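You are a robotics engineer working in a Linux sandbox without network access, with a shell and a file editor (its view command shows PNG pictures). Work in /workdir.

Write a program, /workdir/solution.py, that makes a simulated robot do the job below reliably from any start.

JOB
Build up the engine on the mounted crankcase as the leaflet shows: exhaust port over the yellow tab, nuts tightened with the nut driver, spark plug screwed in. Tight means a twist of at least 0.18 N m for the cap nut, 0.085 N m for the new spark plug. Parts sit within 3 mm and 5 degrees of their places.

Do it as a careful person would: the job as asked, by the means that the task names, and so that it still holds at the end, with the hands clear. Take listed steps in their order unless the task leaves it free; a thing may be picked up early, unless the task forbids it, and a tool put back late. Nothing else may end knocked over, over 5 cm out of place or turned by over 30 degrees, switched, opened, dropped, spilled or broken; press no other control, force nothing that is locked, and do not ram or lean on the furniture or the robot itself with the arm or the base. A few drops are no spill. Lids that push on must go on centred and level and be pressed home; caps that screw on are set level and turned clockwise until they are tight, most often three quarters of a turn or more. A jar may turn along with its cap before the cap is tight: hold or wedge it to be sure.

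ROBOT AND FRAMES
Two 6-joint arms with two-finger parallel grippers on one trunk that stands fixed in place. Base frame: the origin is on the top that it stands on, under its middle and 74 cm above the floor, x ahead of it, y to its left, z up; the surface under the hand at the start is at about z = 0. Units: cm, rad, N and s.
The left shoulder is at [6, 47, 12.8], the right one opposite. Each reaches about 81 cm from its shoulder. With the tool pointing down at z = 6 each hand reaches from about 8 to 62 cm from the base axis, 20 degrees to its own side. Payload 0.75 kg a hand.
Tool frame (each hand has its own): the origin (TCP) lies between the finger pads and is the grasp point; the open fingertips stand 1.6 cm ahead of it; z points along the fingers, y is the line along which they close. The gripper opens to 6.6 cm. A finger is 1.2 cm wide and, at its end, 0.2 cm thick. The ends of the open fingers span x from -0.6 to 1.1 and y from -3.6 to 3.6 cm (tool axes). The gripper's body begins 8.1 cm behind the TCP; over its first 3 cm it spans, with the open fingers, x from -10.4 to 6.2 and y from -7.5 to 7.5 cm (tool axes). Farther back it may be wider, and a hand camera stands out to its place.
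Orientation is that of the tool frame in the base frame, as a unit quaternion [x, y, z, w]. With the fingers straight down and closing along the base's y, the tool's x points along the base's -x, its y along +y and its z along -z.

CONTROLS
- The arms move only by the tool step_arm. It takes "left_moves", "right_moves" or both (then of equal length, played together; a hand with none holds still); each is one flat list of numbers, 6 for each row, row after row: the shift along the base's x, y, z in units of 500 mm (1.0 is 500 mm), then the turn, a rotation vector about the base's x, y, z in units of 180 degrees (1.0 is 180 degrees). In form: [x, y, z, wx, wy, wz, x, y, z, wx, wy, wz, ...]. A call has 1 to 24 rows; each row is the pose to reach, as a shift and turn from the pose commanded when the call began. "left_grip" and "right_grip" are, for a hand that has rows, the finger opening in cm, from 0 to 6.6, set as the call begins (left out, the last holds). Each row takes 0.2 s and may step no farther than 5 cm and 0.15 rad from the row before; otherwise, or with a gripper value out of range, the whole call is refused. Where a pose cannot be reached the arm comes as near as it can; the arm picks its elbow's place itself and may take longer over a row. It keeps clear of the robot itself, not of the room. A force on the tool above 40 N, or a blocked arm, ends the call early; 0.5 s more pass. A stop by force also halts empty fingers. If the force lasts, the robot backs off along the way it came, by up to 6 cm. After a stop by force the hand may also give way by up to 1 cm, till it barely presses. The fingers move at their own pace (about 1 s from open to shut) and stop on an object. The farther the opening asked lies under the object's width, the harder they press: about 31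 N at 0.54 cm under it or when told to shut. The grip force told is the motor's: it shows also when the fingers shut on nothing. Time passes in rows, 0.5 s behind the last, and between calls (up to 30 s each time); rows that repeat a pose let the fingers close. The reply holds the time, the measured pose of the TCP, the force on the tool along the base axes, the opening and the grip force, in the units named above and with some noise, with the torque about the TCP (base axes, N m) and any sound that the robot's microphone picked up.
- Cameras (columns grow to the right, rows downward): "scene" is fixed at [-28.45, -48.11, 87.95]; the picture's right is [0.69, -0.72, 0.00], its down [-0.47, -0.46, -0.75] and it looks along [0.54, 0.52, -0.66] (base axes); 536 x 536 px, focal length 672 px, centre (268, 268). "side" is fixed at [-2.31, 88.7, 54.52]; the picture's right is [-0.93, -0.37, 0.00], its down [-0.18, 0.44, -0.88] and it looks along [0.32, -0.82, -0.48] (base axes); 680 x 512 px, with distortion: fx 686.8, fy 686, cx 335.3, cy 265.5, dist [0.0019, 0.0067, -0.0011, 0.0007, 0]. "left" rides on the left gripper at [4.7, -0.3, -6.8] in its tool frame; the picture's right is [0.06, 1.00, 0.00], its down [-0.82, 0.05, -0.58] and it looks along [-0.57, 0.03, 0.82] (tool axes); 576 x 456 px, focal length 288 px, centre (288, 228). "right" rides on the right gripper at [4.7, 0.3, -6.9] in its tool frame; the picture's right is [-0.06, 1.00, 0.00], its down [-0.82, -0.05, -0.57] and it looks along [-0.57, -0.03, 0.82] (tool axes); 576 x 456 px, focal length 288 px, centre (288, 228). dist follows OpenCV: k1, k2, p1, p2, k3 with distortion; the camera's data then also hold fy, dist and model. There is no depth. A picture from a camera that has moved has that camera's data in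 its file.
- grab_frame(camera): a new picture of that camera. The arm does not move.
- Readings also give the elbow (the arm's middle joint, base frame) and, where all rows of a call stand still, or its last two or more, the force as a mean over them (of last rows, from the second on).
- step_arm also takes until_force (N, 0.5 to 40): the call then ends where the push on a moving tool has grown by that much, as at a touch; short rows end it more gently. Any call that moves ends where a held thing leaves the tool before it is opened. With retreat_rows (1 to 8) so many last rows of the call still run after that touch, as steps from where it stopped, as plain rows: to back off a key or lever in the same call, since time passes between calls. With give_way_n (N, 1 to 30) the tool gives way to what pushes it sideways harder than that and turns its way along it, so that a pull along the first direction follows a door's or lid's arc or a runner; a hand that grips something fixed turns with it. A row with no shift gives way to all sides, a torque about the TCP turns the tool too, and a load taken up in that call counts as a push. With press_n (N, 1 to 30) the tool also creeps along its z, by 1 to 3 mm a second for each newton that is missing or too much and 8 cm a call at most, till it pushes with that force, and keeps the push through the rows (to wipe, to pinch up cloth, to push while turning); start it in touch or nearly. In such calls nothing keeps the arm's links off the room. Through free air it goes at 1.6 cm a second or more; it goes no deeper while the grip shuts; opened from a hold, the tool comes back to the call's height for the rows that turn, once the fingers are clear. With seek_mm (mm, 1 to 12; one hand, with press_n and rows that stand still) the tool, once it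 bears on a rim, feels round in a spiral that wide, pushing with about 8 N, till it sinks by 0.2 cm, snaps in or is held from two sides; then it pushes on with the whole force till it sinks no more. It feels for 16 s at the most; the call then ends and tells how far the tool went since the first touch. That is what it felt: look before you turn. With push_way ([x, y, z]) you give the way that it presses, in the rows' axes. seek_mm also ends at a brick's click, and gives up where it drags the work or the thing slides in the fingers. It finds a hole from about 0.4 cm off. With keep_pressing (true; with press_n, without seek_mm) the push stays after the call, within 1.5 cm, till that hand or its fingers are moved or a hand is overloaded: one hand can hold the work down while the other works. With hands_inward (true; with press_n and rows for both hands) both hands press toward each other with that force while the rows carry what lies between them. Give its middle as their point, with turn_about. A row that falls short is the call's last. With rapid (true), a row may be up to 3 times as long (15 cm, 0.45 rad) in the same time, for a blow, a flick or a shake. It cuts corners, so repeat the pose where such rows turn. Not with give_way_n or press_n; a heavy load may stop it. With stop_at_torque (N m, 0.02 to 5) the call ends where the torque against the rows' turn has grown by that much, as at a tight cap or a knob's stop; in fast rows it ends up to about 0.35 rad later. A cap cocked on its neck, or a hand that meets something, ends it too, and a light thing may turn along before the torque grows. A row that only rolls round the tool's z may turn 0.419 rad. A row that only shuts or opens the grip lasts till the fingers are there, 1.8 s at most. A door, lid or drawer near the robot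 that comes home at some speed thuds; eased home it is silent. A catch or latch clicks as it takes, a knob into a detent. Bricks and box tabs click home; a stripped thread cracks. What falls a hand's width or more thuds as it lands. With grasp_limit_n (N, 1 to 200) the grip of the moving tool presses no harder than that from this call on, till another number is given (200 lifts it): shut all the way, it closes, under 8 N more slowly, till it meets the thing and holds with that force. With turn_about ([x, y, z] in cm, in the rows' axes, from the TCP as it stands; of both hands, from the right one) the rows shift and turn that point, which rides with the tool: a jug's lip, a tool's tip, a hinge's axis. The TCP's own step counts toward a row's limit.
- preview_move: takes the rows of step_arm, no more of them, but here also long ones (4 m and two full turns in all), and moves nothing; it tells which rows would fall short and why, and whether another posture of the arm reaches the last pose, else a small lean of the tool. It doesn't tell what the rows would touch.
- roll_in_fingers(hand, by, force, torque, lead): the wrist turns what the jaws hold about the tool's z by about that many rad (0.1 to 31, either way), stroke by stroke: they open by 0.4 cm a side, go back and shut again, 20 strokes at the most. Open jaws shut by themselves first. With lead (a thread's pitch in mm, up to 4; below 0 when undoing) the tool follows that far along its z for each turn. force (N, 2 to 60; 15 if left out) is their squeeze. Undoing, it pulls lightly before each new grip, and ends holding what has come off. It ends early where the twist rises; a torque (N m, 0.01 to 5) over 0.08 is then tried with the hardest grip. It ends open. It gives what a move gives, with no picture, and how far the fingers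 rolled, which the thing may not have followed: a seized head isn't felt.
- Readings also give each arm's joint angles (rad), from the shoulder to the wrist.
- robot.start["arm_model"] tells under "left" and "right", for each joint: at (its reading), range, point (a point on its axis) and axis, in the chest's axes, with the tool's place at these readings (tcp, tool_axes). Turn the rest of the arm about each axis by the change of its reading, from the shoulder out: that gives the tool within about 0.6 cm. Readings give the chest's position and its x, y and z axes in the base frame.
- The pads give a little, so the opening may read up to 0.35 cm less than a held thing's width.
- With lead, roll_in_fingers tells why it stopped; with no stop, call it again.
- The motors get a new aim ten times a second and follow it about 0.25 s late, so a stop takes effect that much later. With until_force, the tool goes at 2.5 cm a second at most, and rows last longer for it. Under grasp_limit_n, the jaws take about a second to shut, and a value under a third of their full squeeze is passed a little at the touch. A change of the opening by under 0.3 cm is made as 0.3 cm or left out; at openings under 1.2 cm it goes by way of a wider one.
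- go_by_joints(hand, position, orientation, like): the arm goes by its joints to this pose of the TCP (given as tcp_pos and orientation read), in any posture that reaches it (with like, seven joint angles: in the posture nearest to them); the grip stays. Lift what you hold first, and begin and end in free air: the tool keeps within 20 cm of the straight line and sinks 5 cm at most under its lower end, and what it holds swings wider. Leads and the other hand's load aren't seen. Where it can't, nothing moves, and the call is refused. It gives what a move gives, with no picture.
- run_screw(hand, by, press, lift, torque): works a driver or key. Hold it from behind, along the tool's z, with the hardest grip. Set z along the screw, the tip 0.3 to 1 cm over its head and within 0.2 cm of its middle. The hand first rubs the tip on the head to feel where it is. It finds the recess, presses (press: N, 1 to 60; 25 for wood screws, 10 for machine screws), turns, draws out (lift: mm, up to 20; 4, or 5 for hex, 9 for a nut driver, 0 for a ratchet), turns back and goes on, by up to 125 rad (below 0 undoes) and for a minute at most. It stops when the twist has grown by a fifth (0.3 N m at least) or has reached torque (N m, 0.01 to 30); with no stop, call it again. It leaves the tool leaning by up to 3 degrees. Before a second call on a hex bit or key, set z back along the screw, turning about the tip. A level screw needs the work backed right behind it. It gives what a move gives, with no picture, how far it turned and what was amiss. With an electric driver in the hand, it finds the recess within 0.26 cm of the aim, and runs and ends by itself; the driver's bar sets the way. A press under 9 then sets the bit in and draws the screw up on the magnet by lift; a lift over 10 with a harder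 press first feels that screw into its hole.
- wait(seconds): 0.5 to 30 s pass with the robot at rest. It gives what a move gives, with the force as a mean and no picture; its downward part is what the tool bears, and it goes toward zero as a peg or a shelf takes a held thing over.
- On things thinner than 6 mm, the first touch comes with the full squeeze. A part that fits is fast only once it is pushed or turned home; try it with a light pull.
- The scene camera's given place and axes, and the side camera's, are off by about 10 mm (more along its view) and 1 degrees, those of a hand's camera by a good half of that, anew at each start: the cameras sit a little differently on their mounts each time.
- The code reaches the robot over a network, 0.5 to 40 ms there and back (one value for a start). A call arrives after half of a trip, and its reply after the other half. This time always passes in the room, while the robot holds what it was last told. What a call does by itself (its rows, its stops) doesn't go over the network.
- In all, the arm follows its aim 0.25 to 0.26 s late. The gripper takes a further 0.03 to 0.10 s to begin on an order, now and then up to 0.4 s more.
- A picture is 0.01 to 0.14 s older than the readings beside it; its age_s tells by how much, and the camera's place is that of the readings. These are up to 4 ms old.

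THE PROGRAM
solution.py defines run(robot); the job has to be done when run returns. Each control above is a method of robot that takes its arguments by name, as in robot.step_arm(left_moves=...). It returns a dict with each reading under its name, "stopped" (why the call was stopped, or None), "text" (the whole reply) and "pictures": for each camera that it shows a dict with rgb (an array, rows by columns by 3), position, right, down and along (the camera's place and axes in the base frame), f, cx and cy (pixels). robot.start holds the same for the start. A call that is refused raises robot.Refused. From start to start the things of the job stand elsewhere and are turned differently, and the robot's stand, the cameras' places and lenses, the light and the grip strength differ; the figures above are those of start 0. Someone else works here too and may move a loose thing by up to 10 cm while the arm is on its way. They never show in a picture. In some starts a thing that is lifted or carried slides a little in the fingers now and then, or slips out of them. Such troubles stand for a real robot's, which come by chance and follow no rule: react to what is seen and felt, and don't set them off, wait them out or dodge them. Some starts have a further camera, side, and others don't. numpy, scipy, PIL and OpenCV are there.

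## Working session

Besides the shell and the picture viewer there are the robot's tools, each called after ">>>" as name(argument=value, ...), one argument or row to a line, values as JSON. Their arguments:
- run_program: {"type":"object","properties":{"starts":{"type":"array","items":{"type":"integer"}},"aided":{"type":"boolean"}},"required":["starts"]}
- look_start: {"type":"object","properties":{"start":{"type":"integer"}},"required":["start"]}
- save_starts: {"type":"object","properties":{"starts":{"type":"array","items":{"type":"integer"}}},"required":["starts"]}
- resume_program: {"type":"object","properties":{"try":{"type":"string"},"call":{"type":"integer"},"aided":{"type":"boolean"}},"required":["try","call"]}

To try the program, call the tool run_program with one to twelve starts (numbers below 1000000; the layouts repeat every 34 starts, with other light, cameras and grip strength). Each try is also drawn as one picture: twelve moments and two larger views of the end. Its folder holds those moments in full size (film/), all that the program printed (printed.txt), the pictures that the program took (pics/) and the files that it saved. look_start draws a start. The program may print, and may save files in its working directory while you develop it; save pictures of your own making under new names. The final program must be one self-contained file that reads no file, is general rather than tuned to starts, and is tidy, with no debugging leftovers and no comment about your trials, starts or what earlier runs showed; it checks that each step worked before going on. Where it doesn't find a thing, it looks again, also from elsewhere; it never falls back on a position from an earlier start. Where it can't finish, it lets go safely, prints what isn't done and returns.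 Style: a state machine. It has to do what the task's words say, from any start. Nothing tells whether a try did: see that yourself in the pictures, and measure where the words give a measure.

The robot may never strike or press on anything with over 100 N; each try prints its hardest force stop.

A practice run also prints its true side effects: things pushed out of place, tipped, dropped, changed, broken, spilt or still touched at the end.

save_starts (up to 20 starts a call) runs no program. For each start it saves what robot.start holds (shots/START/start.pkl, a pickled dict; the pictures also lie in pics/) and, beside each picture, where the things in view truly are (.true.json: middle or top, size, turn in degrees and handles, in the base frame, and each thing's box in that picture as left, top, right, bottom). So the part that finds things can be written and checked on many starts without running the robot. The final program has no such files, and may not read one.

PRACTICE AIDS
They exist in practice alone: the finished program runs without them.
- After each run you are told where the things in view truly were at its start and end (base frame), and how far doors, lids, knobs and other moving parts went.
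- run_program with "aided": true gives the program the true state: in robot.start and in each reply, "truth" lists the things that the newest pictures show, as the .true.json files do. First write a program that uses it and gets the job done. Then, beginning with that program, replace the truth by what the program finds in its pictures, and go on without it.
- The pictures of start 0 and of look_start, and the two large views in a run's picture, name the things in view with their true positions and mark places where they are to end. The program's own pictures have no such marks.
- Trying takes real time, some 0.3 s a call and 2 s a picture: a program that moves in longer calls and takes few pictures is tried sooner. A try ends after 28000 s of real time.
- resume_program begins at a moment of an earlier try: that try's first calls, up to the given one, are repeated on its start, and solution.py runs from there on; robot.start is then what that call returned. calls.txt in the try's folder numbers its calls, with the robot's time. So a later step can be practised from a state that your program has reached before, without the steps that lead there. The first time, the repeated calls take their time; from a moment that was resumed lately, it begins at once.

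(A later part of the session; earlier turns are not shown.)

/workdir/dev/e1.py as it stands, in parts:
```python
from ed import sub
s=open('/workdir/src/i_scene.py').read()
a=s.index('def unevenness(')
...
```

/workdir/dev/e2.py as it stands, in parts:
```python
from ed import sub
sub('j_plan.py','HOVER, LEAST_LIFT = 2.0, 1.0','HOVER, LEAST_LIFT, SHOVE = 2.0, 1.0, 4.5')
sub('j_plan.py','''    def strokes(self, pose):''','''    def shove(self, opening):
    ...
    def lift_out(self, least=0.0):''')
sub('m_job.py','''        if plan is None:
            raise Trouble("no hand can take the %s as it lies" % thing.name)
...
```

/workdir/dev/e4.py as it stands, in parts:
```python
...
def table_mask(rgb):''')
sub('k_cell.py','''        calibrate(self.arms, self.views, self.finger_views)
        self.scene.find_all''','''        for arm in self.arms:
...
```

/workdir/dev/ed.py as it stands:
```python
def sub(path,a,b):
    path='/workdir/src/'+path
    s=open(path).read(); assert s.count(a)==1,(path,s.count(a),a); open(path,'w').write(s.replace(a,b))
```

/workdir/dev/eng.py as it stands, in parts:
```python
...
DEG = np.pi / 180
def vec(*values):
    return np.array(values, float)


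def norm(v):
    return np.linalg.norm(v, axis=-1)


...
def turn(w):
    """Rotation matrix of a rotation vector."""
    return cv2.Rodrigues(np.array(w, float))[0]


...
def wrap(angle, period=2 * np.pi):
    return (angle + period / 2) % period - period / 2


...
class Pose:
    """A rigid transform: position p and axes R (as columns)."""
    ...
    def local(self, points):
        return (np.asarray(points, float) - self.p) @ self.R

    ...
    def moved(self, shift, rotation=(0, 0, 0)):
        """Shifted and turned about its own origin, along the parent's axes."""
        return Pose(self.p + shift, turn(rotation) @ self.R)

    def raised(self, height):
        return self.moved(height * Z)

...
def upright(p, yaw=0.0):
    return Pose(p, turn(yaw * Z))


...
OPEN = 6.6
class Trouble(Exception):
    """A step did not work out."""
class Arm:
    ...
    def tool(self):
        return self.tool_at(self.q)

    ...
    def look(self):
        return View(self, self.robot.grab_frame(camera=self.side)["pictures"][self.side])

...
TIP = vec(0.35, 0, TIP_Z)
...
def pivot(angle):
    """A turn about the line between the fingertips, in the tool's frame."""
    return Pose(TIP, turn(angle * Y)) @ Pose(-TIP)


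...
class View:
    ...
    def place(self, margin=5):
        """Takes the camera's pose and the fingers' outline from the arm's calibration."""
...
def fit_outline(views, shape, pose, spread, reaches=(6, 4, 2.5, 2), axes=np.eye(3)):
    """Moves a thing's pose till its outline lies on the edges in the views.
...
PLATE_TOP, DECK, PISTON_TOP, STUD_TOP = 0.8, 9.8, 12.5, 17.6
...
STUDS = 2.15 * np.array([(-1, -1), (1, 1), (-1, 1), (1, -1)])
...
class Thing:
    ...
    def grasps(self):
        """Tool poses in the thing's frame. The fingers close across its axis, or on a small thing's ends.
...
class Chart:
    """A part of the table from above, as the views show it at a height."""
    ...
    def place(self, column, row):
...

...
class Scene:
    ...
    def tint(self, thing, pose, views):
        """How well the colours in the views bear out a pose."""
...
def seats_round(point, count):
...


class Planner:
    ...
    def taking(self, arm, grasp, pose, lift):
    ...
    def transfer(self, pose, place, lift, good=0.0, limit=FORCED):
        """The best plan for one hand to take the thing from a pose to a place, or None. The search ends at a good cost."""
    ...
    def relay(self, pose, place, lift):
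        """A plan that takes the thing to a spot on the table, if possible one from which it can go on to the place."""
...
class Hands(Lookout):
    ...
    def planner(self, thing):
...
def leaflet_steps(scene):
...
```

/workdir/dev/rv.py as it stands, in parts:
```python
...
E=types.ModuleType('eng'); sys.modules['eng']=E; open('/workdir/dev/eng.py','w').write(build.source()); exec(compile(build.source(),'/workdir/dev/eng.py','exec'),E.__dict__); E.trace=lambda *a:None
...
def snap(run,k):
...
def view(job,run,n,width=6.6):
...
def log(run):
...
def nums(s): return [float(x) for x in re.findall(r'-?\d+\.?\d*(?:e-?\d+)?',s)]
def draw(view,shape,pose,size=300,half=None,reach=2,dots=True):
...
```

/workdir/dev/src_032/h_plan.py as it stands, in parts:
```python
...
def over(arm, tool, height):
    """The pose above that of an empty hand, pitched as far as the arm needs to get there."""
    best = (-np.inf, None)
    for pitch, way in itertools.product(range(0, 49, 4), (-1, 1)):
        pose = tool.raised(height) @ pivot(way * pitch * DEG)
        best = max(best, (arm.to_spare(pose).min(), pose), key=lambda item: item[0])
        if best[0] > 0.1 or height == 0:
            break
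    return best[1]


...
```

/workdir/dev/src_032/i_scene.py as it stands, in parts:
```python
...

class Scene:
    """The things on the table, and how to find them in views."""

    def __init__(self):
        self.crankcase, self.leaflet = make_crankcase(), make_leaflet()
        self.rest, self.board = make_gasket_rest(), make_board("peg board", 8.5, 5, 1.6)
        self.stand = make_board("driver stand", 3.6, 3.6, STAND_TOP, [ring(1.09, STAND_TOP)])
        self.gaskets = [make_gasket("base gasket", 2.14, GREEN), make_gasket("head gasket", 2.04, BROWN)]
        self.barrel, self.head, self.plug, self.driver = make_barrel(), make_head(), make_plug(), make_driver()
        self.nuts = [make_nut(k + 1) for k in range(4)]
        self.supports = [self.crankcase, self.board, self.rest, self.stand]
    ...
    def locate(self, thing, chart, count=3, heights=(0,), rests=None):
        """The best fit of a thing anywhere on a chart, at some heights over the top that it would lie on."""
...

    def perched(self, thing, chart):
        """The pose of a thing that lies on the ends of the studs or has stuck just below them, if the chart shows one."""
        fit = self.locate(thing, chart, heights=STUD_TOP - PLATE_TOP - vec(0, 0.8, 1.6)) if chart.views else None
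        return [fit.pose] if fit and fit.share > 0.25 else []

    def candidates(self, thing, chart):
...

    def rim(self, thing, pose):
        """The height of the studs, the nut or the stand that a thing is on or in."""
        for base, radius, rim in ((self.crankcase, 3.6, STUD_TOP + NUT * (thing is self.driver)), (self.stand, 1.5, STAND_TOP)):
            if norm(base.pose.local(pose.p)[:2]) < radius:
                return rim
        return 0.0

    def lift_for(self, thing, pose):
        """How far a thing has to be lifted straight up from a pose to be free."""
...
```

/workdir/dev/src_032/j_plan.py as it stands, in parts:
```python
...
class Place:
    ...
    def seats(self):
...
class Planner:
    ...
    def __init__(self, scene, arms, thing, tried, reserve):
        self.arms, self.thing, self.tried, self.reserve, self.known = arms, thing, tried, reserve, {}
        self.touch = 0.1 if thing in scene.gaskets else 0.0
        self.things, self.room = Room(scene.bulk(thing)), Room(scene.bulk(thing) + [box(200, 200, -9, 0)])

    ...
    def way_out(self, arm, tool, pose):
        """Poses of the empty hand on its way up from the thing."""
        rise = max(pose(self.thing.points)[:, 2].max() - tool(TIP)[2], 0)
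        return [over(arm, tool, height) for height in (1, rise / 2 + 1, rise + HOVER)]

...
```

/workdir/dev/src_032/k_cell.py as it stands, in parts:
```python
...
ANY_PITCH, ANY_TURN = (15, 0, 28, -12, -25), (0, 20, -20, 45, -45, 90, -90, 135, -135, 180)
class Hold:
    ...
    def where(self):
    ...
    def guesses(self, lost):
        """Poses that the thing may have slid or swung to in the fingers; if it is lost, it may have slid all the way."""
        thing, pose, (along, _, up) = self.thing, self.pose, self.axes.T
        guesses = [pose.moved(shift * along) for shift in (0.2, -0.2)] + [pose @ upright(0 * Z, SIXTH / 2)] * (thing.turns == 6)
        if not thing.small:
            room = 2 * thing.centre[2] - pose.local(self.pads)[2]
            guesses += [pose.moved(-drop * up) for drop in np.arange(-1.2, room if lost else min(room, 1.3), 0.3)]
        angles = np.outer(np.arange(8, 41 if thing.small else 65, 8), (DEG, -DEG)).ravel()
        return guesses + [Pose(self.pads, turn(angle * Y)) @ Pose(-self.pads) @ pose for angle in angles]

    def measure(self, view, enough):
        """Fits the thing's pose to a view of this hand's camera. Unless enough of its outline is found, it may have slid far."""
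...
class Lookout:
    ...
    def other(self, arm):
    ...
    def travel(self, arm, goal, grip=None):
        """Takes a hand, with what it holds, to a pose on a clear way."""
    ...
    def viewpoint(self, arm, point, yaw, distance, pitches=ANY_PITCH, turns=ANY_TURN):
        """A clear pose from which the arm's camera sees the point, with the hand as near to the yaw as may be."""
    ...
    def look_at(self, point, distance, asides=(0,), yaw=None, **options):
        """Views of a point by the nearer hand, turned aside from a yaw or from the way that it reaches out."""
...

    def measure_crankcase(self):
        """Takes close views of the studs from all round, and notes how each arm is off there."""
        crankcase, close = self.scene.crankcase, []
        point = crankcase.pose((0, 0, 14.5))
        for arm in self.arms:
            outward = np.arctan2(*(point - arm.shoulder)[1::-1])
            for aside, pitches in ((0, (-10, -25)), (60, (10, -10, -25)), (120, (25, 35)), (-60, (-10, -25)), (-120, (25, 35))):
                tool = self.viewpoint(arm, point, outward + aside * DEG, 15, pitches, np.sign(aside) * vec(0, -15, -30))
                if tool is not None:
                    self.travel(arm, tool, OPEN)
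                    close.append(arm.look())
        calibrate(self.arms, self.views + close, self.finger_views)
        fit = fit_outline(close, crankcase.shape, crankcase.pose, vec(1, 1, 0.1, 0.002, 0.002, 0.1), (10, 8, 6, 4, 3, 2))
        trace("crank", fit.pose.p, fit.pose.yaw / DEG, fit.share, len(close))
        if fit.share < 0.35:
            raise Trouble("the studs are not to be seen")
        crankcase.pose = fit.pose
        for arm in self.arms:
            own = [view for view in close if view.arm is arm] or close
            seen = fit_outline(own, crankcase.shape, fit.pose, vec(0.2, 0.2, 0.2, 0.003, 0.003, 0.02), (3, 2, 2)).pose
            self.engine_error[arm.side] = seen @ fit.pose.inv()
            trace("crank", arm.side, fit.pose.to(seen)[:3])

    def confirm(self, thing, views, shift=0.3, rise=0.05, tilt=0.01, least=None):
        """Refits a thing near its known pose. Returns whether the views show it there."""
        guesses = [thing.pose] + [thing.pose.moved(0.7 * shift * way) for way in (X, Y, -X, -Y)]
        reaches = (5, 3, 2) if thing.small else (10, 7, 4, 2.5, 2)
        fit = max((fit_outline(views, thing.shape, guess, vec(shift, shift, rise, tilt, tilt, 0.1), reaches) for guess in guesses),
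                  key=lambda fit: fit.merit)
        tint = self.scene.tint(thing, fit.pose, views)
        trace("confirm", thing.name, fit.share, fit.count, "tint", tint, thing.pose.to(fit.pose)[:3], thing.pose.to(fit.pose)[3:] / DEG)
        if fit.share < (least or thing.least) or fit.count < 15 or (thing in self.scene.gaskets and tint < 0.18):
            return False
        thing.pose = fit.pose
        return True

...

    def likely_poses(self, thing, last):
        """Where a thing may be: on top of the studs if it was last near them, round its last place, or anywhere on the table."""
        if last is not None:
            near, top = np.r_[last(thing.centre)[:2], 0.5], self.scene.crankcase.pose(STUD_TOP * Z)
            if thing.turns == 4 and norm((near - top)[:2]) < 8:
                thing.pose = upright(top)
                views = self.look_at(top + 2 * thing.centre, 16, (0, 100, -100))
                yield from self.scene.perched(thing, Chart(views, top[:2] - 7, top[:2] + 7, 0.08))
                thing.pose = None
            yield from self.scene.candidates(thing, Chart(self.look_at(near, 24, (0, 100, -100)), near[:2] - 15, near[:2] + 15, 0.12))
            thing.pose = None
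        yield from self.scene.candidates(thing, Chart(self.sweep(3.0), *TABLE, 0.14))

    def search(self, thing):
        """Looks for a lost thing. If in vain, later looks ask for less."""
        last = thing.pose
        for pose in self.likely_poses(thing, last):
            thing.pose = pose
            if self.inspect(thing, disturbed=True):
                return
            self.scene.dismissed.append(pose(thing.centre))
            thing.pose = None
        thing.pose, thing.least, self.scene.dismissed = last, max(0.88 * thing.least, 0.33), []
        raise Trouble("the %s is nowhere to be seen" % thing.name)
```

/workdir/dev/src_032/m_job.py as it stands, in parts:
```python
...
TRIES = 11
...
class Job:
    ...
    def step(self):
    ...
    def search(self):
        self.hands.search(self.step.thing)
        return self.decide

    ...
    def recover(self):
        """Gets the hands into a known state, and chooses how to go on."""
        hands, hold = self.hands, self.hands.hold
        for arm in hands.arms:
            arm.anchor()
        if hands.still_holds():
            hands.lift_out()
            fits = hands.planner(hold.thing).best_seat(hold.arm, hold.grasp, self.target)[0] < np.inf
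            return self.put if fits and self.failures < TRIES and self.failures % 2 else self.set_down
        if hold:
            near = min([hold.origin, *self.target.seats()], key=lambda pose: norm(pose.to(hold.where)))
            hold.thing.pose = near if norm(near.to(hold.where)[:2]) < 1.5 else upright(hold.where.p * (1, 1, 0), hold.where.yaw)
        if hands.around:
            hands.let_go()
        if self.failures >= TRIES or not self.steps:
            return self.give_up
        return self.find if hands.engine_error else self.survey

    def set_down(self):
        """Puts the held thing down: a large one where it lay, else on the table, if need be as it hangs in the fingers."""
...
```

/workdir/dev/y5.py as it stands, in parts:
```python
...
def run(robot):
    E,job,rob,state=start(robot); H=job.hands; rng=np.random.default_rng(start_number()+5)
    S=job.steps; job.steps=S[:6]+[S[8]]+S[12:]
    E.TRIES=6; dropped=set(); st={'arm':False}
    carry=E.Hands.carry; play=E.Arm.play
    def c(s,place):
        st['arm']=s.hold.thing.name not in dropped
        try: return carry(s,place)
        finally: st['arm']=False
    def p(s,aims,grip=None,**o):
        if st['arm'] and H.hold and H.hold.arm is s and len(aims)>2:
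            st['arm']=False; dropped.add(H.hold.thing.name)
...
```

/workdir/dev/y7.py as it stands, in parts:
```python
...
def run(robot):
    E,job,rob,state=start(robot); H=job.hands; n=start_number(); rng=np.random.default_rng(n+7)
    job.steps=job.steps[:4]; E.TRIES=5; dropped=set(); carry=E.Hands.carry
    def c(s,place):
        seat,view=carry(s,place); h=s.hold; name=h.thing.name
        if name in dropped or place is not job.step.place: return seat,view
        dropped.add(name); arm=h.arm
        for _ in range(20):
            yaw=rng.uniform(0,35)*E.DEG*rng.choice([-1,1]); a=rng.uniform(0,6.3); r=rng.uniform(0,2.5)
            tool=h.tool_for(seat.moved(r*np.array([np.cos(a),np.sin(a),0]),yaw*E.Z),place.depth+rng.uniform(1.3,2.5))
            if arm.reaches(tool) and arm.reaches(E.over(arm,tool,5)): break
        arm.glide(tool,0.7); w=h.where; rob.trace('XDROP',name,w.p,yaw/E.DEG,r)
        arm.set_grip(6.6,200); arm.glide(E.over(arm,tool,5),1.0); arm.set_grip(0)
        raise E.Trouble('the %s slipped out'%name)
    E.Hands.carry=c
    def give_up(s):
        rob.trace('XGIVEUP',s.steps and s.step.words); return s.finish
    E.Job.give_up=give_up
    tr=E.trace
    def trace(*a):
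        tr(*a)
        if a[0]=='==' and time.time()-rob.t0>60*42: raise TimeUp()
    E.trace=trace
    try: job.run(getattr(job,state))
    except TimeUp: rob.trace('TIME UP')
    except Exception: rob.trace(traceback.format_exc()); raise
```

```bash
cd /workdir; for s in 3 7 10 13 15 17; do echo "== $s"; grep "confirm base gasket\|Done\|advance\|located base" runs/032_start$s/log.txt | sed -n 3,40p | cut -c1-110; done
```

```text
== 3
[83 184s] confirm base gasket 0.987 233.0 tint 1.0 [-0.01  0.02 -0.03] [-0.41 -0.01 -0.  ]
[108 230s] confirm base gasket 0.21 98.965 tint 0.275 [-0.08  0.62  0.01] [-0.07  0.14 -2.37]
[116 247s] located base gasket 0.342 0.36
[120 255s] confirm base gasket 0.426 201.162 tint 0.068 [ 0.04 -0.01  0.03] [0.09 0.12 0.46]
[132 279s] located base gasket 0.526 0.584
[137 292s] confirm base gasket 0.799 377.284 tint 0.004 [-0. -0.  0.] [-0.01 -0.02  0.  ]
[174 352s] located base gasket 0.825 0.845
[178 374s] confirm base gasket 0.772 364.604 tint 0.004 [-0. -0.  0.] [ 0.07 -0.04 -0.  ]
[188 393s] confirm base gasket 0.212 99.911 tint 0.288 [-0.05  0.6   0.01] [-0.03  0.09 -2.52]
[196 409s] located base gasket 0.356 0.356
[200 417s] confirm base gasket 0.367 173.387 tint 0.13 [-0.29  0.04 -0.08] [ 0.09 -0.06 -3.41]
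[212 442s] located base gasket 0.55 0.608
[217 454s] confirm base gasket 0.789 372.393 tint 0.004 [-0. -0.  0.] [ 0.   -0.05 -0.01]
[254 514s] located base gasket 0.829 0.849
[258 535s] confirm base gasket 0.766 361.364 tint 0.007 [-0. -0.  0.] [ 0.03 -0.01 -0.  ]
[268 554s] confirm base gasket 0.204 96.495 tint 0.292 [-0.05  0.59  0.09] [-0.05  0.04 -2.29]
[276 570s] located base gasket 0.369 0.387
[280 578s] confirm base gasket 0.399 188.364 tint 0.152 [ 0.06 -0.04  0.03] [ 0.15 -0.06 -0.77]
[292 602s] located base gasket 0.566 0.623
[297 614s] confirm base gasket 0.773 364.812 tint -0.003 [-0. -0.  0.] [ 0.07 -0.01 -0.  ]
[334 674s] located base gasket 0.822 0.845
[338 693s] confirm base gasket 0.78 368.323 tint 0.002 [-0. -0. -0.] [-0.   -0.03 -0.  ]
[348 711s] confirm base gasket 0.206 97.348 tint 0.124 [-0.27 -0.65  0.03] [ 0.05  0.03 -1.26]
[356 728s] located base gasket 0.348 0.362
[360 736s] confirm base gasket 0.398 187.919 tint 0.078 [0.01 0.58 0.01] [ 0.19  0.1  -0.85]
[372 760s] located base gasket 0.558 0.617
[377 771s] confirm base gasket 0.794 374.795 tint -0.006 [ 0. -0.  0.] [ 0.09 -0.02 -0.  ]
[414 831s] located base gasket 0.822 0.843
[418 849s] confirm base gasket 0.7 330.237 tint -0.003 [ 0. -0.  0.] [ 0.1  -0.04 -0.02]
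== 7
[76 173s] confirm base gasket 0.987 233.0 tint 1.0 [-0.03  0.02 -0.  ] [-0.05 -0.06 -0.01]
[97 208s] confirm base gasket 0.135 63.761 tint 0.154 [-0.27  0.7  -0.03] [-0.17  0.03  7.21]
[105 225s] located base gasket 0.398 0.358
[109 233s] confirm base gasket 0.316 149.232 tint 0.161 [0.06 0.42 0.03] [ 0.03  0.07 -0.87]
[120 256s] located base gasket 0.672 0.854
[126 269s] confirm base gasket 0.647 305.533 tint -0.014 [ 0. -0.  0.] [0.11 0.01 0.01]
[163 329s] located base gasket 0.817 0.846
[167 352s] confirm base gasket 0.683 322.401 tint -0.011 [ 0. -0.  0.] [ 0.06 -0.01  0.  ]
[174 363s] confirm base gasket 0.151 71.113 tint 0.166 [-0.33  0.7  -0.05] [-0.06  0.12  7.44]
[182 380s] located base gasket 0.398 0.33
[186 388s] confirm base gasket 0.436 205.608 tint -0.006 [-0.    0.   -0.02] [0.01 0.06 0.03]
[197 410s] located base gasket 0.686 0.865
[203 423s] confirm base gasket 0.648 305.873 tint -0.015 [ 0.   -0.    0.01] [ 0.19  0.04 -0.02]
[240 484s] located base gasket 0.812 0.841
[244 506s] confirm base gasket 0.667 314.589 tint -0.018 [ 0. -0.  0.] [0.13 0.05 0.  ]
[251 518s] confirm base gasket 0.129 60.74 tint 0.131 [-0.32  0.69 -0.03] [-0.11  0.11  7.05]
[259 535s] located base gasket 0.404 0.366
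[263 542s] confirm base gasket 0.355 167.369 tint 0.264 [ 0.    0.01 -0.02] [-0.14 -0.02 -0.19]
[265 547s] confirm base gasket 0.341 80.491 tint 0.099 [-0.01  0.15  0.01] [ 0.08 -0.22 -1.8 ]
[271 555s] confirm base gasket 0.39 183.885 tint 0.161 [-0.01 -0.   -0.  ] [-0.01  0.13 -0.34]
[278 570s] located base gasket 0.412 0.371
[282 577s] confirm base gasket 0.365 172.202 tint 0.266 [0.   0.   0.02] [-0.01 -0.02 -0.23]
[286 589s] confirm base gasket 0.257 60.634 tint 0.166 [ 0.04  0.13 -0.  ] [-0.22  0.23  3.4 ]
== 10
[74 179s] confirm base gasket 0.996 235.0 tint 1.0 [0.01 0.05 0.  ] [-0.01 -0.34  0.07]
[98 217s] confirm base gasket 0.338 159.392 tint 0.209 [-0.09 -0.06 -0.02] [ 0.51 -0.41 -0.38]
[106 233s] located base gasket 0.408 0.349
[110 241s] confirm base gasket 0.344 162.252 tint 0.132 [0.05 0.05 0.04] [-0.05 -0.11 -0.8 ]
[122 264s] located base gasket 0.522 0.522
[132 281s] confirm base gasket 0.715 337.427 tint 0.001 [-0.  0.  0.] [-0.02 -0.02 -0.  ]
[169 342s] located base gasket 0.791 0.813
[175 366s] confirm base gasket 0.716 338.137 tint 0.006 [ 0. -0. -0.] [0.02 0.02 0.  ]
[184 381s] confirm base gasket 0.344 162.514 tint 0.17 [-0.1  -0.05 -0.04] [ 0.51 -0.21 -0.07]
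[192 398s] located base gasket 0.399 0.342
[196 405s] confirm base gasket 0.372 175.808 tint 0.161 [ 0.   -0.01  0.  ] [-0.14  0.11 -0.38]
[208 429s] located base gasket 0.503 0.5
[215 443s] confirm base gasket 0.718 339.054 tint 0.005 [-0.  0. -0.] [-0.02 -0.01  0.  ]
[252 504s] located base gasket 0.798 0.821
[258 527s] confirm base gasket 0.721 340.198 tint 0.013 [0. 0. 0.] [-0.02  0.03  0.  ]
[267 542s] confirm base gasket 0.353 166.577 tint 0.235 [ 0.01  0.01 -0.01] [ 0.15 -0.3  -0.23]
[267 542s] == advance fit the base gasket
== 13
[80 181s] confirm base gasket 1.0 236.0 tint 1.0 [ 0.01 -0.01 -0.03] [ 0.24  0.13 -0.02]
[107 226s] confirm base gasket 0.432 203.965 tint 0.034 [ 0.   -0.   -0.02] [-0.01  0.09 -0.08]
[114 241s] located base gasket 0.408 0.322
[118 249s] confirm base gasket 0.311 146.599 tint 0.201 [-0.12 -0.08 -0.11] [-0.03  0.03  0.2 ]
[129 271s] located base gasket 0.444 0.501
[136 286s] confirm base gasket 0.739 348.618 tint -0.525 [-0.    0.   -0.09] [-0.24  0.22 -0.04]
[173 346s] located base gasket 0.791 0.81
[178 373s] confirm base gasket 0.7 330.408 tint -0.014 [ 0. -0. -0.] [ 0.02  0.   -0.  ]
[186 387s] confirm base gasket 0.431 203.583 tint 0.134 [-0.01 -0.    0.  ] [-0.04 -0.08  0.31]
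[193 403s] located base gasket 0.407 0.32
[197 411s] confirm base gasket 0.314 147.404 tint 0.304 [-0.48 -0.17 -0.03] [-0.02 -0.01 -0.82]
[208 433s] located base gasket 0.415 0.476
[215 448s] confirm base gasket 0.769 362.882 tint -0.522 [ 0.    0.   -0.08] [-0.03 -0.05  0.01]
[252 508s] located base gasket 0.786 0.805
[257 534s] confirm base gasket 0.702 331.408 tint -0.021 [-0.  0.  0.] [-0.02 -0.01 -0.  ]
[265 547s] confirm base gasket 0.556 262.485 tint 0.063 [ 0. -0.  0.] [ 0.01 -0.06 -0.07]
[272 562s] located base gasket 0.417 0.33
[276 570s] confirm base gasket 0.359 169.553 tint 0.244 [-0.02  0.27 -0.11] [-0.08  0.15 -1.02]
[280 581s] confirm base gasket 0.268 63.171 tint 0.155 [ 0.06  0.09 -0.  ] [-0.04 -0.1  -6.01]
[289 594s] confirm base gasket 0.381 179.658 tint 0.172 [-0.01 -0.   -0.  ] [-0.05  0.02  0.08]
[296 609s] located base gasket 0.411 0.327
[300 616s] confirm base gasket 0.355 167.739 tint 0.232 [-0.    0.01 -0.02] [-0.1  -0.03  0.07]
[302 621s] confirm base gasket 0.295 69.589 tint 0.121 [0.02 0.25 0.01] [ 0.11 -0.04  1.22]
== 15
[80 187s] confirm base gasket 1.0 236.0 tint 1.0 [-0.02 -0.03 -0.02] [ 0.04 -0.21  0.03]
[104 222s] confirm base gasket 0.116 54.611 tint 0.183 [ 0.05  0.49 -0.01] [ 0.01 -0.03 -7.42]
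[112 239s] located base gasket 0.328 0.284
[116 246s] confirm base gasket 0.306 144.413 tint 0.141 [ 0.38 -0.14 -0.14] [-0.01 -0.01  5.12]
[128 270s] located base gasket 0.537 0.217
[137 284s] confirm base gasket 0.232 109.481 tint 0.053 [-0.01  0.68  0.16] [-0.1  -0.26 -2.3 ]
[177 350s] located base gasket 0.707 0.71
[181 373s] confirm base gasket 0.733 346.123 tint 0.029 [ 0. -0. -0.] [ 0.02  0.03 -0.  ]
[189 387s] confirm base gasket 0.112 52.859 tint 0.21 [ 0.09  0.61 -0.01] [-0.01 -0.01 -5.95]
[197 404s] located base gasket 0.311 0.153
[209 426s] located base gasket 0.544 0.234
[218 440s] confirm base gasket 0.224 105.712 tint 0.052 [ 0.34  0.14 -0.06] [0.11 0.17 0.5 ]
[258 506s] located base gasket 0.733 0.738
[262 528s] confirm base gasket 0.727 343.161 tint 0.034 [ 0. -0. -0.] [0.02 0.03 0.  ]
[270 542s] confirm base gasket 0.126 59.61 tint 0.199 [ 0.06  0.6  -0.03] [-0.17  0.06 -6.12]
[278 559s] located base gasket 0.418 0.327
[282 567s] confirm base gasket 0.451 212.856 tint 0.215 [ 0.01 -0.    0.01] [ 0.04  0.05 -0.49]
[284 571s] confirm base gasket 0.222 52.376 tint 0.196 [-0.06  0.26  0.01] [-0.1   0.08 -2.78]
[291 582s] confirm base gasket 0.413 194.945 tint 0.195 [0.01 0.   0.  ] [ 0.05 -0.1  -0.22]
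[295 591s] confirm base gasket 0.371 87.538 tint 0.147 [-0.28 -0.12 -0.  ] [-0.73  0.42 -0.34]
== 17
[73 175s] confirm base gasket 0.996 235.0 tint 1.0 [-0.02 -0.02  0.01] [ 0.06 -0.3  -0.03]
[100 219s] confirm base gasket 0.326 154.062 tint 0.197 [-0.05 -0.43 -0.15] [-0.11  0.21  0.2 ]
[108 236s] located base gasket 0.376 0.385
[112 244s] confirm base gasket 0.369 174.378 tint 0.094 [-0.4  -0.16 -0.14] [-0.21  0.03 -0.49]
[124 268s] located base gasket 0.584 0.662
[129 281s] confirm base gasket 0.726 342.853 tint -0.002 [ 0.  0. -0.] [-0.01  0.04 -0.  ]
[166 342s] located base gasket 0.804 0.825
[170 364s] confirm base gasket 0.718 338.749 tint -0.001 [ 0.  0. -0.] [-0.03  0.05  0.  ]
[180 383s] confirm base gasket 0.399 188.419 tint 0.183 [-0.  0.  0.] [ 0.05  0.07 -0.05]
[180 383s] == advance fit the base gasket
```

```bash
cd /workdir/dev; python3 - <<'EOF'
from ed import sub
sub('k_cell.py','''        if fit.share < (least or thing.least) or fit.count < 15 or (thing in self.scene.gaskets and tint < 0.18):''',
'''        off_colour = thing in self.scene.gaskets and tint < (0.18 if fit.share > 0.85 else 0.35)
        if fit.share < (least or thing.least) or fit.count < 15 or off_colour:''')
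EOF
cat > b6.py <<'EOF'
from rv import *
E.trace=lambda *a:None
def cases():
    for s in (0,3,7,9,10,13,15,17,19,21,26,33):
        run='032_start%d'%s; L=list(log(run))
        for i,(n,l) in enumerate(L):
            if l.startswith('XDROP'):
                name='barrel' if 'barrel' in l else 'gasket'
                j=next((j for j in range(i,len(L)) if L[j][1].startswith('== search')),None)
                if j is None: continue
                ns=[]; T=None
                for m,x in L[j:]:
                    if x.startswith('located') or 'TROUBLE' in x: break
                    if 'truth' in x or 'look' in x: ns.append(m)
                    if 'truth' in x: T=nums(x)
                if T and ns: yield run,name,ns,T
def hung(sc,thing,views,tilts,z):
    guesses=[]
    for stud,aside,tilt,spin in itertools.product(STUDS,(-60,-30,0,30,60),tilts,range(0,90,15)):
        heading=np.arctan2(stud[1],stud[0])+aside*DEG
        R=turn(heading*Z)@turn(tilt*DEG*Y)@turn(spin*DEG*Z)
        guesses.append(sc.crankcase.pose@Pose(np.r_[stud,z]+0.35*turn(heading*Z)@X,R)@Pose(-thing.centre))
    fits=[fit_outline(views,thing.shape,g,vec(.6,.6,.6,.15,.15,.15),(10,7,4,2.5,2)) for g in guesses]
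    return sorted(fits,key=lambda f:-f.merit)
if __name__=='__main__':
  ims=[]
  for run,name,ns,T in cases():
    job=snap(run,0); sc=job.scene; th=sc.barrel if name=='barrel' else sc.gaskets[0]
    vs=[view(job,run,n) for n in ns]; t=time.time()
    if T[6]<4: continue
    f=hung(sc,th,vs,(30,) if name=='barrel' else (62,),14.2 if name=='barrel' else 9.7)
    b=f[0]; other=next(g for g in f if norm(g.pose(th.centre)-b.pose(th.centre))>1)
    print(run,name,ns,'T',T[:3],T[6],'| got',b.pose(th.centre),round(b.pose.tilt/DEG),'share %.2f n %d tint %.2f | other %.2f | %.0fs'%(b.share,b.count,sc.tint(th,b.pose,vs),other.share,time.time()-t))
    ims.append(np.vstack([draw(v,th.shape,b.pose,130) for v in (vs*3)[:3]]))
  cv2.imwrite('/workdir/view/a.png',np.hstack(ims))
EOF
python3 b6.py
```

```text
032_start0 barrel [189, 191, 194] T [29.5, 4.8, 14.0] 33.0 | got [30.23  4.67 14.28] 33 share 0.90 n 631 tint 0.12 | other 0.36 | 2s
032_start3 gasket [111, 113, 116] T [29.5, -5.7, 9.6] 60.0 | got [29.86 -5.89  9.25] 62 share 0.58 n 378 tint 0.50 | other 0.45 | 2s
032_start7 gasket [100, 102, 105] T [29.5, 4.7, 9.5] 70.0 | got [29.53  4.9   9.17] 70 share 0.63 n 449 tint 0.86 | other 0.41 | 2s
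032_start9 barrel [218, 220, 223] T [29.1, -0.2, 14.6] 27.0 | got [30.03 -0.29 14.16] 29 share 0.51 n 354 tint 0.67 | other 0.26 | 2s
032_start10 gasket [101, 103, 106] T [29.0, -10.1, 9.6] 61.0 | got [ 29.61 -10.75   9.96] 62 share 0.48 n 340 tint 0.53 | other 0.44 | 2s
032_start10 barrel [305, 307, 310] T [29.6, -5.7, 14.1] 33.0 | got [29.92 -5.81 14.2 ] 33 share 0.90 n 632 tint 0.04 | other 0.36 | 2s
032_start13 gasket [109, 111, 114] T [35.0, -5.7, 10.1] 55.0 | got [34.61 -5.35  9.21] 62 share 0.45 n 319 tint 0.85 | other 0.35 | 2s
032_start15 gasket [107, 109, 112] T [35.1, -6.3, 10.1] 59.0 | got [34.13 -6.22  9.59] 62 share 0.52 n 366 tint 0.84 | other 0.39 | 2s
032_start17 gasket [103, 105, 108] T [30.0, -10.6, 9.5] 69.0 | got [ 29.96 -10.43   9.47] 70 share 0.78 n 552 tint 0.95 | other 0.47 | 2s
032_start17 barrel [218, 220, 223] T [29.2, -10.3, 14.0] 30.0 | got [ 29.63 -10.08  14.33] 31 share 0.94 n 558 tint 0.27 | other 0.30 | 2s
032_start19 barrel [193, 195, 198] T [29.3, -0.9, 14.0] 33.0 | got [29.79 -1.03 14.19] 33 share 0.97 n 682 tint 0.10 | other 0.39 | 2s
032_start21 barrel [185, 187, 190] T [24.1, -0.1, 14.6] 28.0 | got [24.38  0.01 14.32] 28 share 0.70 n 491 tint 0.71 | other 0.31 | 2s
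032_start26 barrel [188, 190, 193] T [34.2, -10.5, 14.6] 25.0 | got [ 34.16 -10.03  14.46] 25 share 0.95 n 664 tint 0.67 | other 0.38 | 2s
032_start33 barrel [211, 213, 216] T [24.1, -0.9, 14.0] 31.0 | got [24.53 -1.04 14.15] 31 share 0.91 n 635 tint 0.21 | other 0.33 | 2s
```

View /workdir/view/a.png

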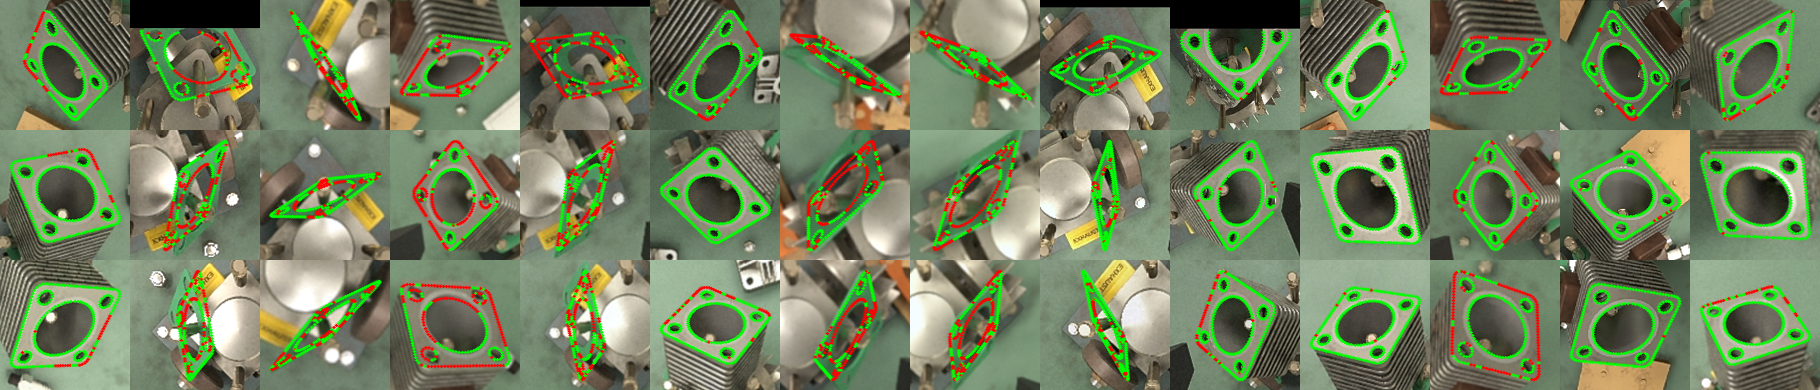

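```bash
cd /workdir/dev; python3 - <<'EOF'
from ed import sub
sub('h_plan.py','''    """The pose above that of an empty hand, pitched as far as the arm needs to get there."""
    best = (-np.inf, None)
    for pitch, way in itertools.product(range(0, 49, 4), (-1, 1)):
        pose = tool.raised(height) @ pivot(way * pitch * DEG)
''','''    """The pose above that of an empty hand, along its pads, and pitched as far as the arm needs to get there."""
    best, up = (-np.inf, None), Z - tool.R[:, 1] * tool.R[2, 1]
    for pitch, way in itertools.product(range(0, 49, 4), (-1, 1)):
        pose = tool.moved(height * up / up[2]) @ pivot(way * pitch * DEG)
''')
sub('i_scene.py','(self.crankcase, 3.6, STUD_TOP + NUT','(self.crankcase, 4.5, STUD_TOP + NUT')
EOF
cat > b7.py <<'EOF'
from b6 import *
for run,name,ns,T in cases():
    job=snap(run,0); sc=job.scene; th=sc.barrel if name=='barrel' else sc.gaskets[0]
    vs=[view(job,run,n) for n in ns]; t=time.time()
    if T[6]<4: continue
    if name=='barrel': sc.gaskets[0].pose=sc.crankcase.pose@upright(DECK*Z)
    b=hung(sc,th,vs,(30,) if name=='barrel' else (62,),14.2 if name=='barrel' else 9.7)[0]
    th.pose=b.pose
    if name=='barrel':
        th.pose=min((b.pose@s for s in seats_round(0*Z,4)),key=lambda p:abs(wrap(p.yaw-sc.crankcase.pose.yaw)))
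    job.hands.hold=None; place=[s for s in leaflet_steps(sc) if s.thing is th][0].place
    pl=job.hands.planner(th); lift=sc.lift_for(th,th.pose)
    opts=sorted(((pl.taking(a,g,th.pose,lift),a.side,g) for a in job.hands.arms for g in th.grasps()),key=lambda o:o[0])
    p=pl.transfer(th.pose,place,lift); r=p or pl.relay(th.pose,place,lift)
    c,s,g=opts[0]; tool=th.pose@g.tool
    print(run,name,'lift %.1f'%lift,'best take %.1f'%c,s,'roll %.0f tilt %.0f depth cost %.1f'%(np.arcsin(tool.R[2,1])/DEG,np.arccos(-tool.R[2,2])/DEG,g.cost),'n',sum(o[0]<30 for o in opts),sum(o[0]<60 for o in opts),'transfer',p and round(p.cost,1),'relay',r and round(r.cost,1))
EOF
python3 b7.py
```

```text
032_start0 barrel lift 9.1 best take 0.2 left roll 20 tilt 21 depth cost 0.0 n 27 27 transfer 0.4 relay 0.4
032_start3 gasket lift 13.2 best take 32.1 right roll -27 tilt 38 depth cost 0.0 n 0 51 transfer None relay None
032_start7 gasket lift 13.5 best take 1.6 left roll 35 tilt 35 depth cost 0.0 n 6 28 transfer 4.2 relay 4.2
032_start9 barrel lift 9.0 best take 0.1 right roll 15 tilt 15 depth cost 0.0 n 23 24 transfer 0.4 relay 0.4
032_start10 gasket lift 12.5 best take 3.9 right roll -29 tilt 50 depth cost 1.7 n 4 43 transfer 4.7 relay 4.7
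032_start10 barrel lift 9.1 best take 0.1 right roll -14 tilt 14 depth cost 0.0 n 27 30 transfer 0.3 relay 0.3
032_start13 gasket lift 12.8 best take 35.4 right roll 60 tilt 62 depth cost 0.0 n 0 6 transfer None relay None
032_start15 gasket lift 12.9 best take 2.8 right roll 47 tilt 47 depth cost 0.7 n 3 20 transfer 4.8 relay 4.8
032_start17 gasket lift 13.2 best take 2.1 right roll -31 tilt 32 depth cost 0.0 n 8 26 transfer 4.1 relay 4.1
032_start17 barrel lift 8.9 best take 0.1 right roll 16 tilt 16 depth cost 0.0 n 28 28 transfer 0.4 relay 0.4
032_start19 barrel lift 9.2 best take 0.2 right roll -22 tilt 22 depth cost 0.0 n 28 28 transfer 0.6 relay 0.6
032_start21 barrel lift 8.9 best take 0.2 right roll 19 tilt 20 depth cost 0.0 n 32 32 transfer 0.3 relay 0.3
032_start26 barrel lift 8.6 best take 0.2 right roll 20 tilt 20 depth cost 0.0 n 26 26 transfer 0.2 relay 0.2
032_start33 barrel lift 9.0 best take 0.1 left roll -12 tilt 12 depth cost 0.0 n 28 33 transfer 0.6 relay 0.6
```

```bash
cd /workdir/dev; python3 - <<'EOF'
from ed import sub
sub('i_scene.py','''    def perched(self, thing, chart):
        """The pose of a thing that lies on the ends of the studs or has stuck just below them, if the chart shows one."""
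        fit = self.locate(thing, chart, heights=STUD_TOP - PLATE_TOP - vec(0, 0.8, 1.6)) if chart.views else None
        return [fit.pose] if fit and fit.share > 0.25 else []
''','''    def snagged(self, thing, views, seat):
        """The likeliest pose of a part that has fallen on the studs: in its seat, on their ends, or hanging on one by its bore."""
        guesses = [seat]
        for stud, aside, (tilt, rise), spin in itertools.product(STUDS, range(-60, 61, 30), HANGING, range(0, 90, 15)):
            outward = turn((np.arctan2(stud[1], stud[0]) + aside * DEG) * Z)
            middle = np.r_[stud, seat.p[2] + rise] + thing.centre + 0.35 * outward @ X
            guesses.append(self.crankcase.pose @ Pose(middle, outward @ turn(tilt * DEG * Y)) @ upright(-thing.centre, spin * DEG))
        fits = [fit_outline(views, thing.shape, guess, vec(0.6, 0.6, 0.6, 0.15, 0.15, 0.15), (10, 7, 4, 2.5, 2)) for guess in guesses]
        fits.append(self.locate(thing, Chart(views, seat.p[:2] - 7, seat.p[:2] + 7, 0.08), heights=STUD_TOP - PLATE_TOP - vec(0, 0.8, 1.6)))
        best = max(filter(None, fits), key=lambda fit: fit.trust + 0.4 * (thing in self.gaskets) * self.tint(thing, fit.pose, views))
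        trace("snagged", best.share, self.tint(thing, best.pose, views), best.pose(thing.centre), best.pose.tilt / DEG, len(views))
        return best
''')
sub('i_scene.py','''

class Scene:''','''
# How a part may hang on a stud: its tilt in degrees, and its height over its seat.
HANGING = [(62, -0.2), (32, 1.5), (12, 2.7), (12, 0.5)]


class Scene:''')
sub('i_scene.py','''    def rim(self, thing, pose):''','''    def near_studs(self, thing, pose):
        """Whether a thing is one of the parts that go on the studs, and could land on them from a pose."""
        return thing.turns == 4 and norm(self.crankcase.pose.local(pose.p)[:2]) < 7

    def rim(self, thing, pose):''')
sub('k_cell.py','''    def likely_poses(self, thing, last):
        """Where a thing may be: on top of the studs if it was last near them, round its last place, or anywhere on the table."""
        if last is not None:
            near, top = np.r_[last(thing.centre)[:2], 0.5], self.scene.crankcase.pose(STUD_TOP * Z)
            if thing.turns == 4 and norm((near - top)[:2]) < 8:
                thing.pose = upright(top)
                views = self.look_at(top + 2 * thing.centre, 16, (0, 100, -100))
                yield from self.scene.perched(thing, Chart(views, top[:2] - 7, top[:2] + 7, 0.08))
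                thing.pose = None
''','''    def likely_poses(self, thing, last, seat):
        """Where a thing may be: on the studs if it was last near them, round its last place, or anywhere on the table."""
        if last is not None:
            if self.scene.near_studs(thing, last):
                thing.pose = seat.raised(STUD_TOP - seat.p[2])
                fit = self.scene.snagged(thing, self.look_round(19), seat)
                yield from [fit.pose] * (fit.share > 0.3)
                thing.pose = None
            near = np.r_[last(thing.centre)[:2], 0.5]
''')
sub('k_cell.py','''    def search(self, thing):
''','''    def search(self, thing, seat):
''')
sub('k_cell.py','self.likely_poses(thing, last):','self.likely_poses(thing, last, seat):')
sub('k_cell.py','''    def measure_crankcase(self):
        """Takes close views of the studs from all round, and notes how each arm is off there."""
        crankcase, close = self.scene.crankcase, []
        point = crankcase.pose((0, 0, 14.5))
        for arm in self.arms:
            outward = np.arctan2(*(point - arm.shoulder)[1::-1])
            for aside, pitches in ((0, (-10, -25)), (60, (10, -10, -25)), (120, (25, 35)), (-60, (-10, -25)), (-120, (25, 35))):
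                tool = self.viewpoint(arm, point, outward + aside * DEG, 15, pitches, np.sign(aside) * vec(0, -15, -30))
                if tool is not None:
                    self.travel(arm, tool, OPEN)
                    close.append(arm.look())
        calibrate''','''    def look_round(self, distance):
        """Views of the studs from all round, by both hands."""
        point, views = self.scene.crankcase.pose((0, 0, 14.5)), []
        for arm in self.arms:
            outward = np.arctan2(*(point - arm.shoulder)[1::-1])
            for aside, pitches in ((0, (-10, -25)), (60, (10, -10, -25)), (120, (25, 35)), (-60, (-10, -25)), (-120, (25, 35))):
                tool = self.viewpoint(arm, point, outward + aside * DEG, distance, pitches, np.sign(aside) * vec(0, -15, -30))
                if tool is not None:
                    self.travel(arm, tool, OPEN)
                    views.append(arm.look())
        if not views:
            raise Trouble("no hand gets a view of the studs")
        return views

    def measure_crankcase(self):
        """Measures the crankcase closely, and notes how each arm is off there."""
        crankcase, close = self.scene.crankcase, self.look_round(15)
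        calibrate''')
sub('k_cell.py','''        if not thing.small:
            views = self.look_at(point, 11 + thing.radius, (0, 90) if disturbed else (0,),
                                 pitches=(-25, -15, -35) if thing is self.scene.driver else ANY_PITCH)
''','''        if not thing.small:
            if thing.turns == 4 and 0.4 < thing.pose.tilt < 1.4:
                views = self.look_at(point, 12 + thing.radius, (-25, 25), np.arctan2(*-thing.pose.R[1::-1, 2]), pitches=(-20, 0, 15))
            else:
                views = self.look_at(point, 11 + thing.radius, (0, 90) if disturbed else (0,),
                                     pitches=(-25, -15, -35) if thing is self.scene.driver else ANY_PITCH)
''')
sub('m_job.py','self.hands.search(self.step.thing)','self.hands.search(self.step.thing, self.step.place.seats()[0])')
sub('m_job.py','''        if self.failures >= TRIES or not self.steps:
            return self.give_up
        return''','''        if self.failures >= TRIES or not self.steps:
            return self.give_up
        if hold and self.scene.near_studs(hold.thing, hold.where) and hold.where.p[2] > DECK:
            return self.search
        return''')
sub('j_plan.py','''        self.arms, self.thing, self.tried, self.reserve, self.known = arms, thing, tried, reserve, {}
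''','''        self.scene, self.arms, self.thing, self.tried, self.reserve, self.known = scene, arms, thing, tried, reserve, {}
''')
sub('j_plan.py','''        rise = max(pose(self.thing.points)[:, 2].max() - tool(TIP)[2], 0)
''','''        rise = max(pose(self.thing.points)[:, 2].max(), self.scene.rim(self.thing, pose), tool(TIP)[2]) - tool(TIP)[2]
''')
s=open('y7.py').read()
s=s.replace("dropped=set(); carry","dropped=set(['base gasket','barrel'][:(0,1,2,0)[n%4]]); carry").replace('r=rng.uniform(0,2.5)','r=rng.uniform(0.9,3.0)').replace('60*42','60*36').replace('E.TRIES=5','E.TRIES=6')
open('y7.py','w').write(s)
EOF
python3 b7.py | cut -c1-150; cd ..; python3 build.py; cd dev; cat fake.py | head -60
```

```text
032_start0 barrel lift 9.1 best take 0.2 left roll 20 tilt 21 depth cost 0.0 n 27 27 transfer 0.4 relay 0.4
032_start3 gasket lift 13.2 best take 2.1 right roll -27 tilt 30 depth cost 0.0 n 4 53 transfer 4.6 relay 4.6
032_start7 gasket lift 13.5 best take 1.6 left roll 35 tilt 35 depth cost 0.0 n 21 30 transfer 4.1 relay 4.1
032_start9 barrel lift 9.0 best take 0.1 right roll 15 tilt 15 depth cost 0.0 n 23 24 transfer 0.4 relay 0.4
032_start10 gasket lift 12.5 best take 31.9 right roll -29 tilt 31 depth cost 0.0 n 0 41 transfer None relay None
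032_start10 barrel lift 9.1 best take 0.1 right roll -14 tilt 14 depth cost 0.0 n 27 30 transfer 0.3 relay 0.3
032_start13 gasket lift 12.8 best take inf left roll 60 tilt 113 depth cost 0.0 n 0 0 transfer None relay None
032_start15 gasket lift 12.9 best take 3.1 right roll 47 tilt 47 depth cost 0.7 n 3 20 transfer 5.1 relay 5.1
032_start17 gasket lift 13.2 best take 32.2 right roll -31 tilt 32 depth cost 0.0 n 0 22 transfer None relay None
032_start17 barrel lift 8.9 best take 0.1 right roll 16 tilt 16 depth cost 0.0 n 28 28 transfer 0.4 relay 0.4
032_start19 barrel lift 9.2 best take 0.2 right roll -22 tilt 22 depth cost 0.0 n 28 28 transfer 0.6 relay 0.6
032_start21 barrel lift 8.9 best take 0.2 right roll 19 tilt 20 depth cost 0.0 n 32 32 transfer 0.3 relay 0.3
032_start26 barrel lift 8.6 best take 0.2 right roll 20 tilt 20 depth cost 0.0 n 26 26 transfer 0.2 relay 0.2
032_start33 barrel lift 9.0 best take 0.1 left roll -12 tilt 12 depth cost 0.0 n 28 33 transfer 0.6 relay 0.6
"""kinematic mock of the robot, to shake out the code paths"""
from v3 import *
import os
class Refused(Exception): pass
PS=Scene.port_shows
class Fake:
    Refused=Refused
    def __init__(s,arms):
        s.A={a.side:a for a in arms}; s.t=0; s.n=0; s.w={'left':6.6,'right':6.6}; s.job=None; s.strokes=0; s.M=0
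        s.aim={k:Pose((30,47*(1 if k=='left' else -1),32),pointing_down(0)) for k in s.A}; s.q={k:a.ideal_joints(s.aim[k]) for k,a in s.A.items()}; s.start=s.reply(); s.start['pictures']={k:s.pic(k) for k in s.A}; s.low=99
    def pic(s,k):
        c=s.A[k].ideal_pose(s.q[k])@s.A[k].mount
        return dict(rgb=np.zeros((456,576,3),np.uint8),position=c.p,right=c.R[:,0],down=c.R[:,1],along=c.R[:,2])
    def reply(s,stop=None):
        o=dict(stopped=stop,text='',time=s.t)
        for k,a in s.A.items():
            q=s.q[k]; o.update({k+'_joint angles':np.insert(q,2,0),k+'_tcp_pos':a.ideal_pose(q).p,k+'_width':s.w[k],k+'_moment':[0,0,s.M],k+'_wrist_force':[0,0,0]})
        return o
    def goto(s,k,aim):
        a=s.A[k]; want=a.ideal_joints(aim); lo,hi=a.lag_band(s.q[k]); s.q[k]=np.clip(s.q[k],want-hi,want-lo); s.aim[k]=aim
        if np.any(want<JOINT_LOW-.12) or np.any(want>JOINT_HIGH+.12) or norm(a.ideal_pose(want).p-aim.p)>.05: print('   out of reach',k,want,s.job.steps and s.job.step.words)
    def grab_frame(s,camera): s.t+=.3; return dict(pictures={camera:s.pic(camera)})
    def go_by_joints(s,hand,position,orientation,like): s.goto(hand,Pose(position,Rotation.from_quat(orientation).as_matrix())); s.t+=1; return s.reply()
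    def step_arm(s,**a):
        k='left' if 'left_moves' in a else 'right'; rows=np.reshape(a[k+'_moves'],(-1,6))*vec(50,50,50,np.pi,np.pi,np.pi); base=last=s.aim[k]; m=3 if a.get('rapid') else 1; s.n+=1
        assert 1<=len(rows)<=24
        if k+'_grip' in a: s.w[k]=a[k+'_grip'] or s.want-.05; s.M=0 if a[k+'_grip'] else s.M
        if a.get('grasp_limit_n')==200 and a.get(k+'_grip')==0: s.M=.5
        for i,r in enumerate(rows):
            p=base.moved(r[:3],r[3:]); d=last.to(p); last=p; s.t+=.2
            if norm(d[:3])>5*m or norm(d[3:])>.15*m: raise Refused('row too long')
            if norm(s.A[k].ideal_joints(p)-s.A[k].ideal_joints(s.aim[k]))>.7: print('   jump',s.job.steps and s.job.step.words,s.A[k].ideal_joints(p),s.A[k].ideal_joints(s.aim[k]))
            s.goto(k,p)
            if 'stop_at_torque' in a and i>3 and s.turn(d[5]): return s.reply('torque')
        s.t+=.5; return s.reply()
    def turn(s,a):
        s.strokes-=a
        if s.strokes>36: s.strokes=0; return True
def go(run,verbose=False):
    sc,arms=build_scene(run)
    for a in arms: a.friction=FRICTION_LAG.copy(); a.bias=np.zeros(3)
    rob=Fake(arms); job=rob.job=Job(rob); H=job.hands
    for a,b in zip(H.arms,arms): a.calibration=b.calibration; a.mount=b.mount
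    for a,b in zip(job.scene.things,sc.things): a.pose=b.pose
    H.engine_error={'left':Pose(),'right':Pose()}
    op=Thing.opening
    def opening(s,g): rob.want=g.width; return op(s,g)
    Thing.opening=opening
    tk=Hands.take
    def take(s,th,arm,g): rob.want=g.width; return tk(s,th,arm,g)
    saved=(E.fit_outline,Scene.locate,Scene.tint,E.right_way_round,Hands.resists_pull)
    E.fit_outline=lambda v,s,p,*a:Fit(p,.8,100); Scene.locate=lambda s,th,c,n=3:Fit(th.pose,.8,100); Scene.tint=lambda *a:1; E.right_way_round=lambda n,v:n.pose; Hands.resists_pull=lambda s:True
    def port(s,pose,views):
        spots = np.array([(-3.3, y, z) for y in (-0.9, -0.3, 0.3, 0.9) for z in (2.3, 2.7)])
        r=PS(s,pose,views); print('   port on engine' if pose.p[2]>5 else '   port on table',r is not None,len(views)); return None if r is None else True
    Scene.port_shows=port
    L=[]; E.trace=(lambda *a:print('%.0f'%rob.t,*a)) if verbose else (lambda *a:L.append(a))
    E.print=lambda *a:print('  ',*a) if not a[0].startswith('Done') else None
    if os.environ.get('X'): __import__(os.environ['X']).install(E,job)
    t0=time.time(); job.run(job.find); print(run,'sim %.0f calls %d cpu %.0f'%(rob.t,rob.n,time.time()-t0),flush=True)
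```

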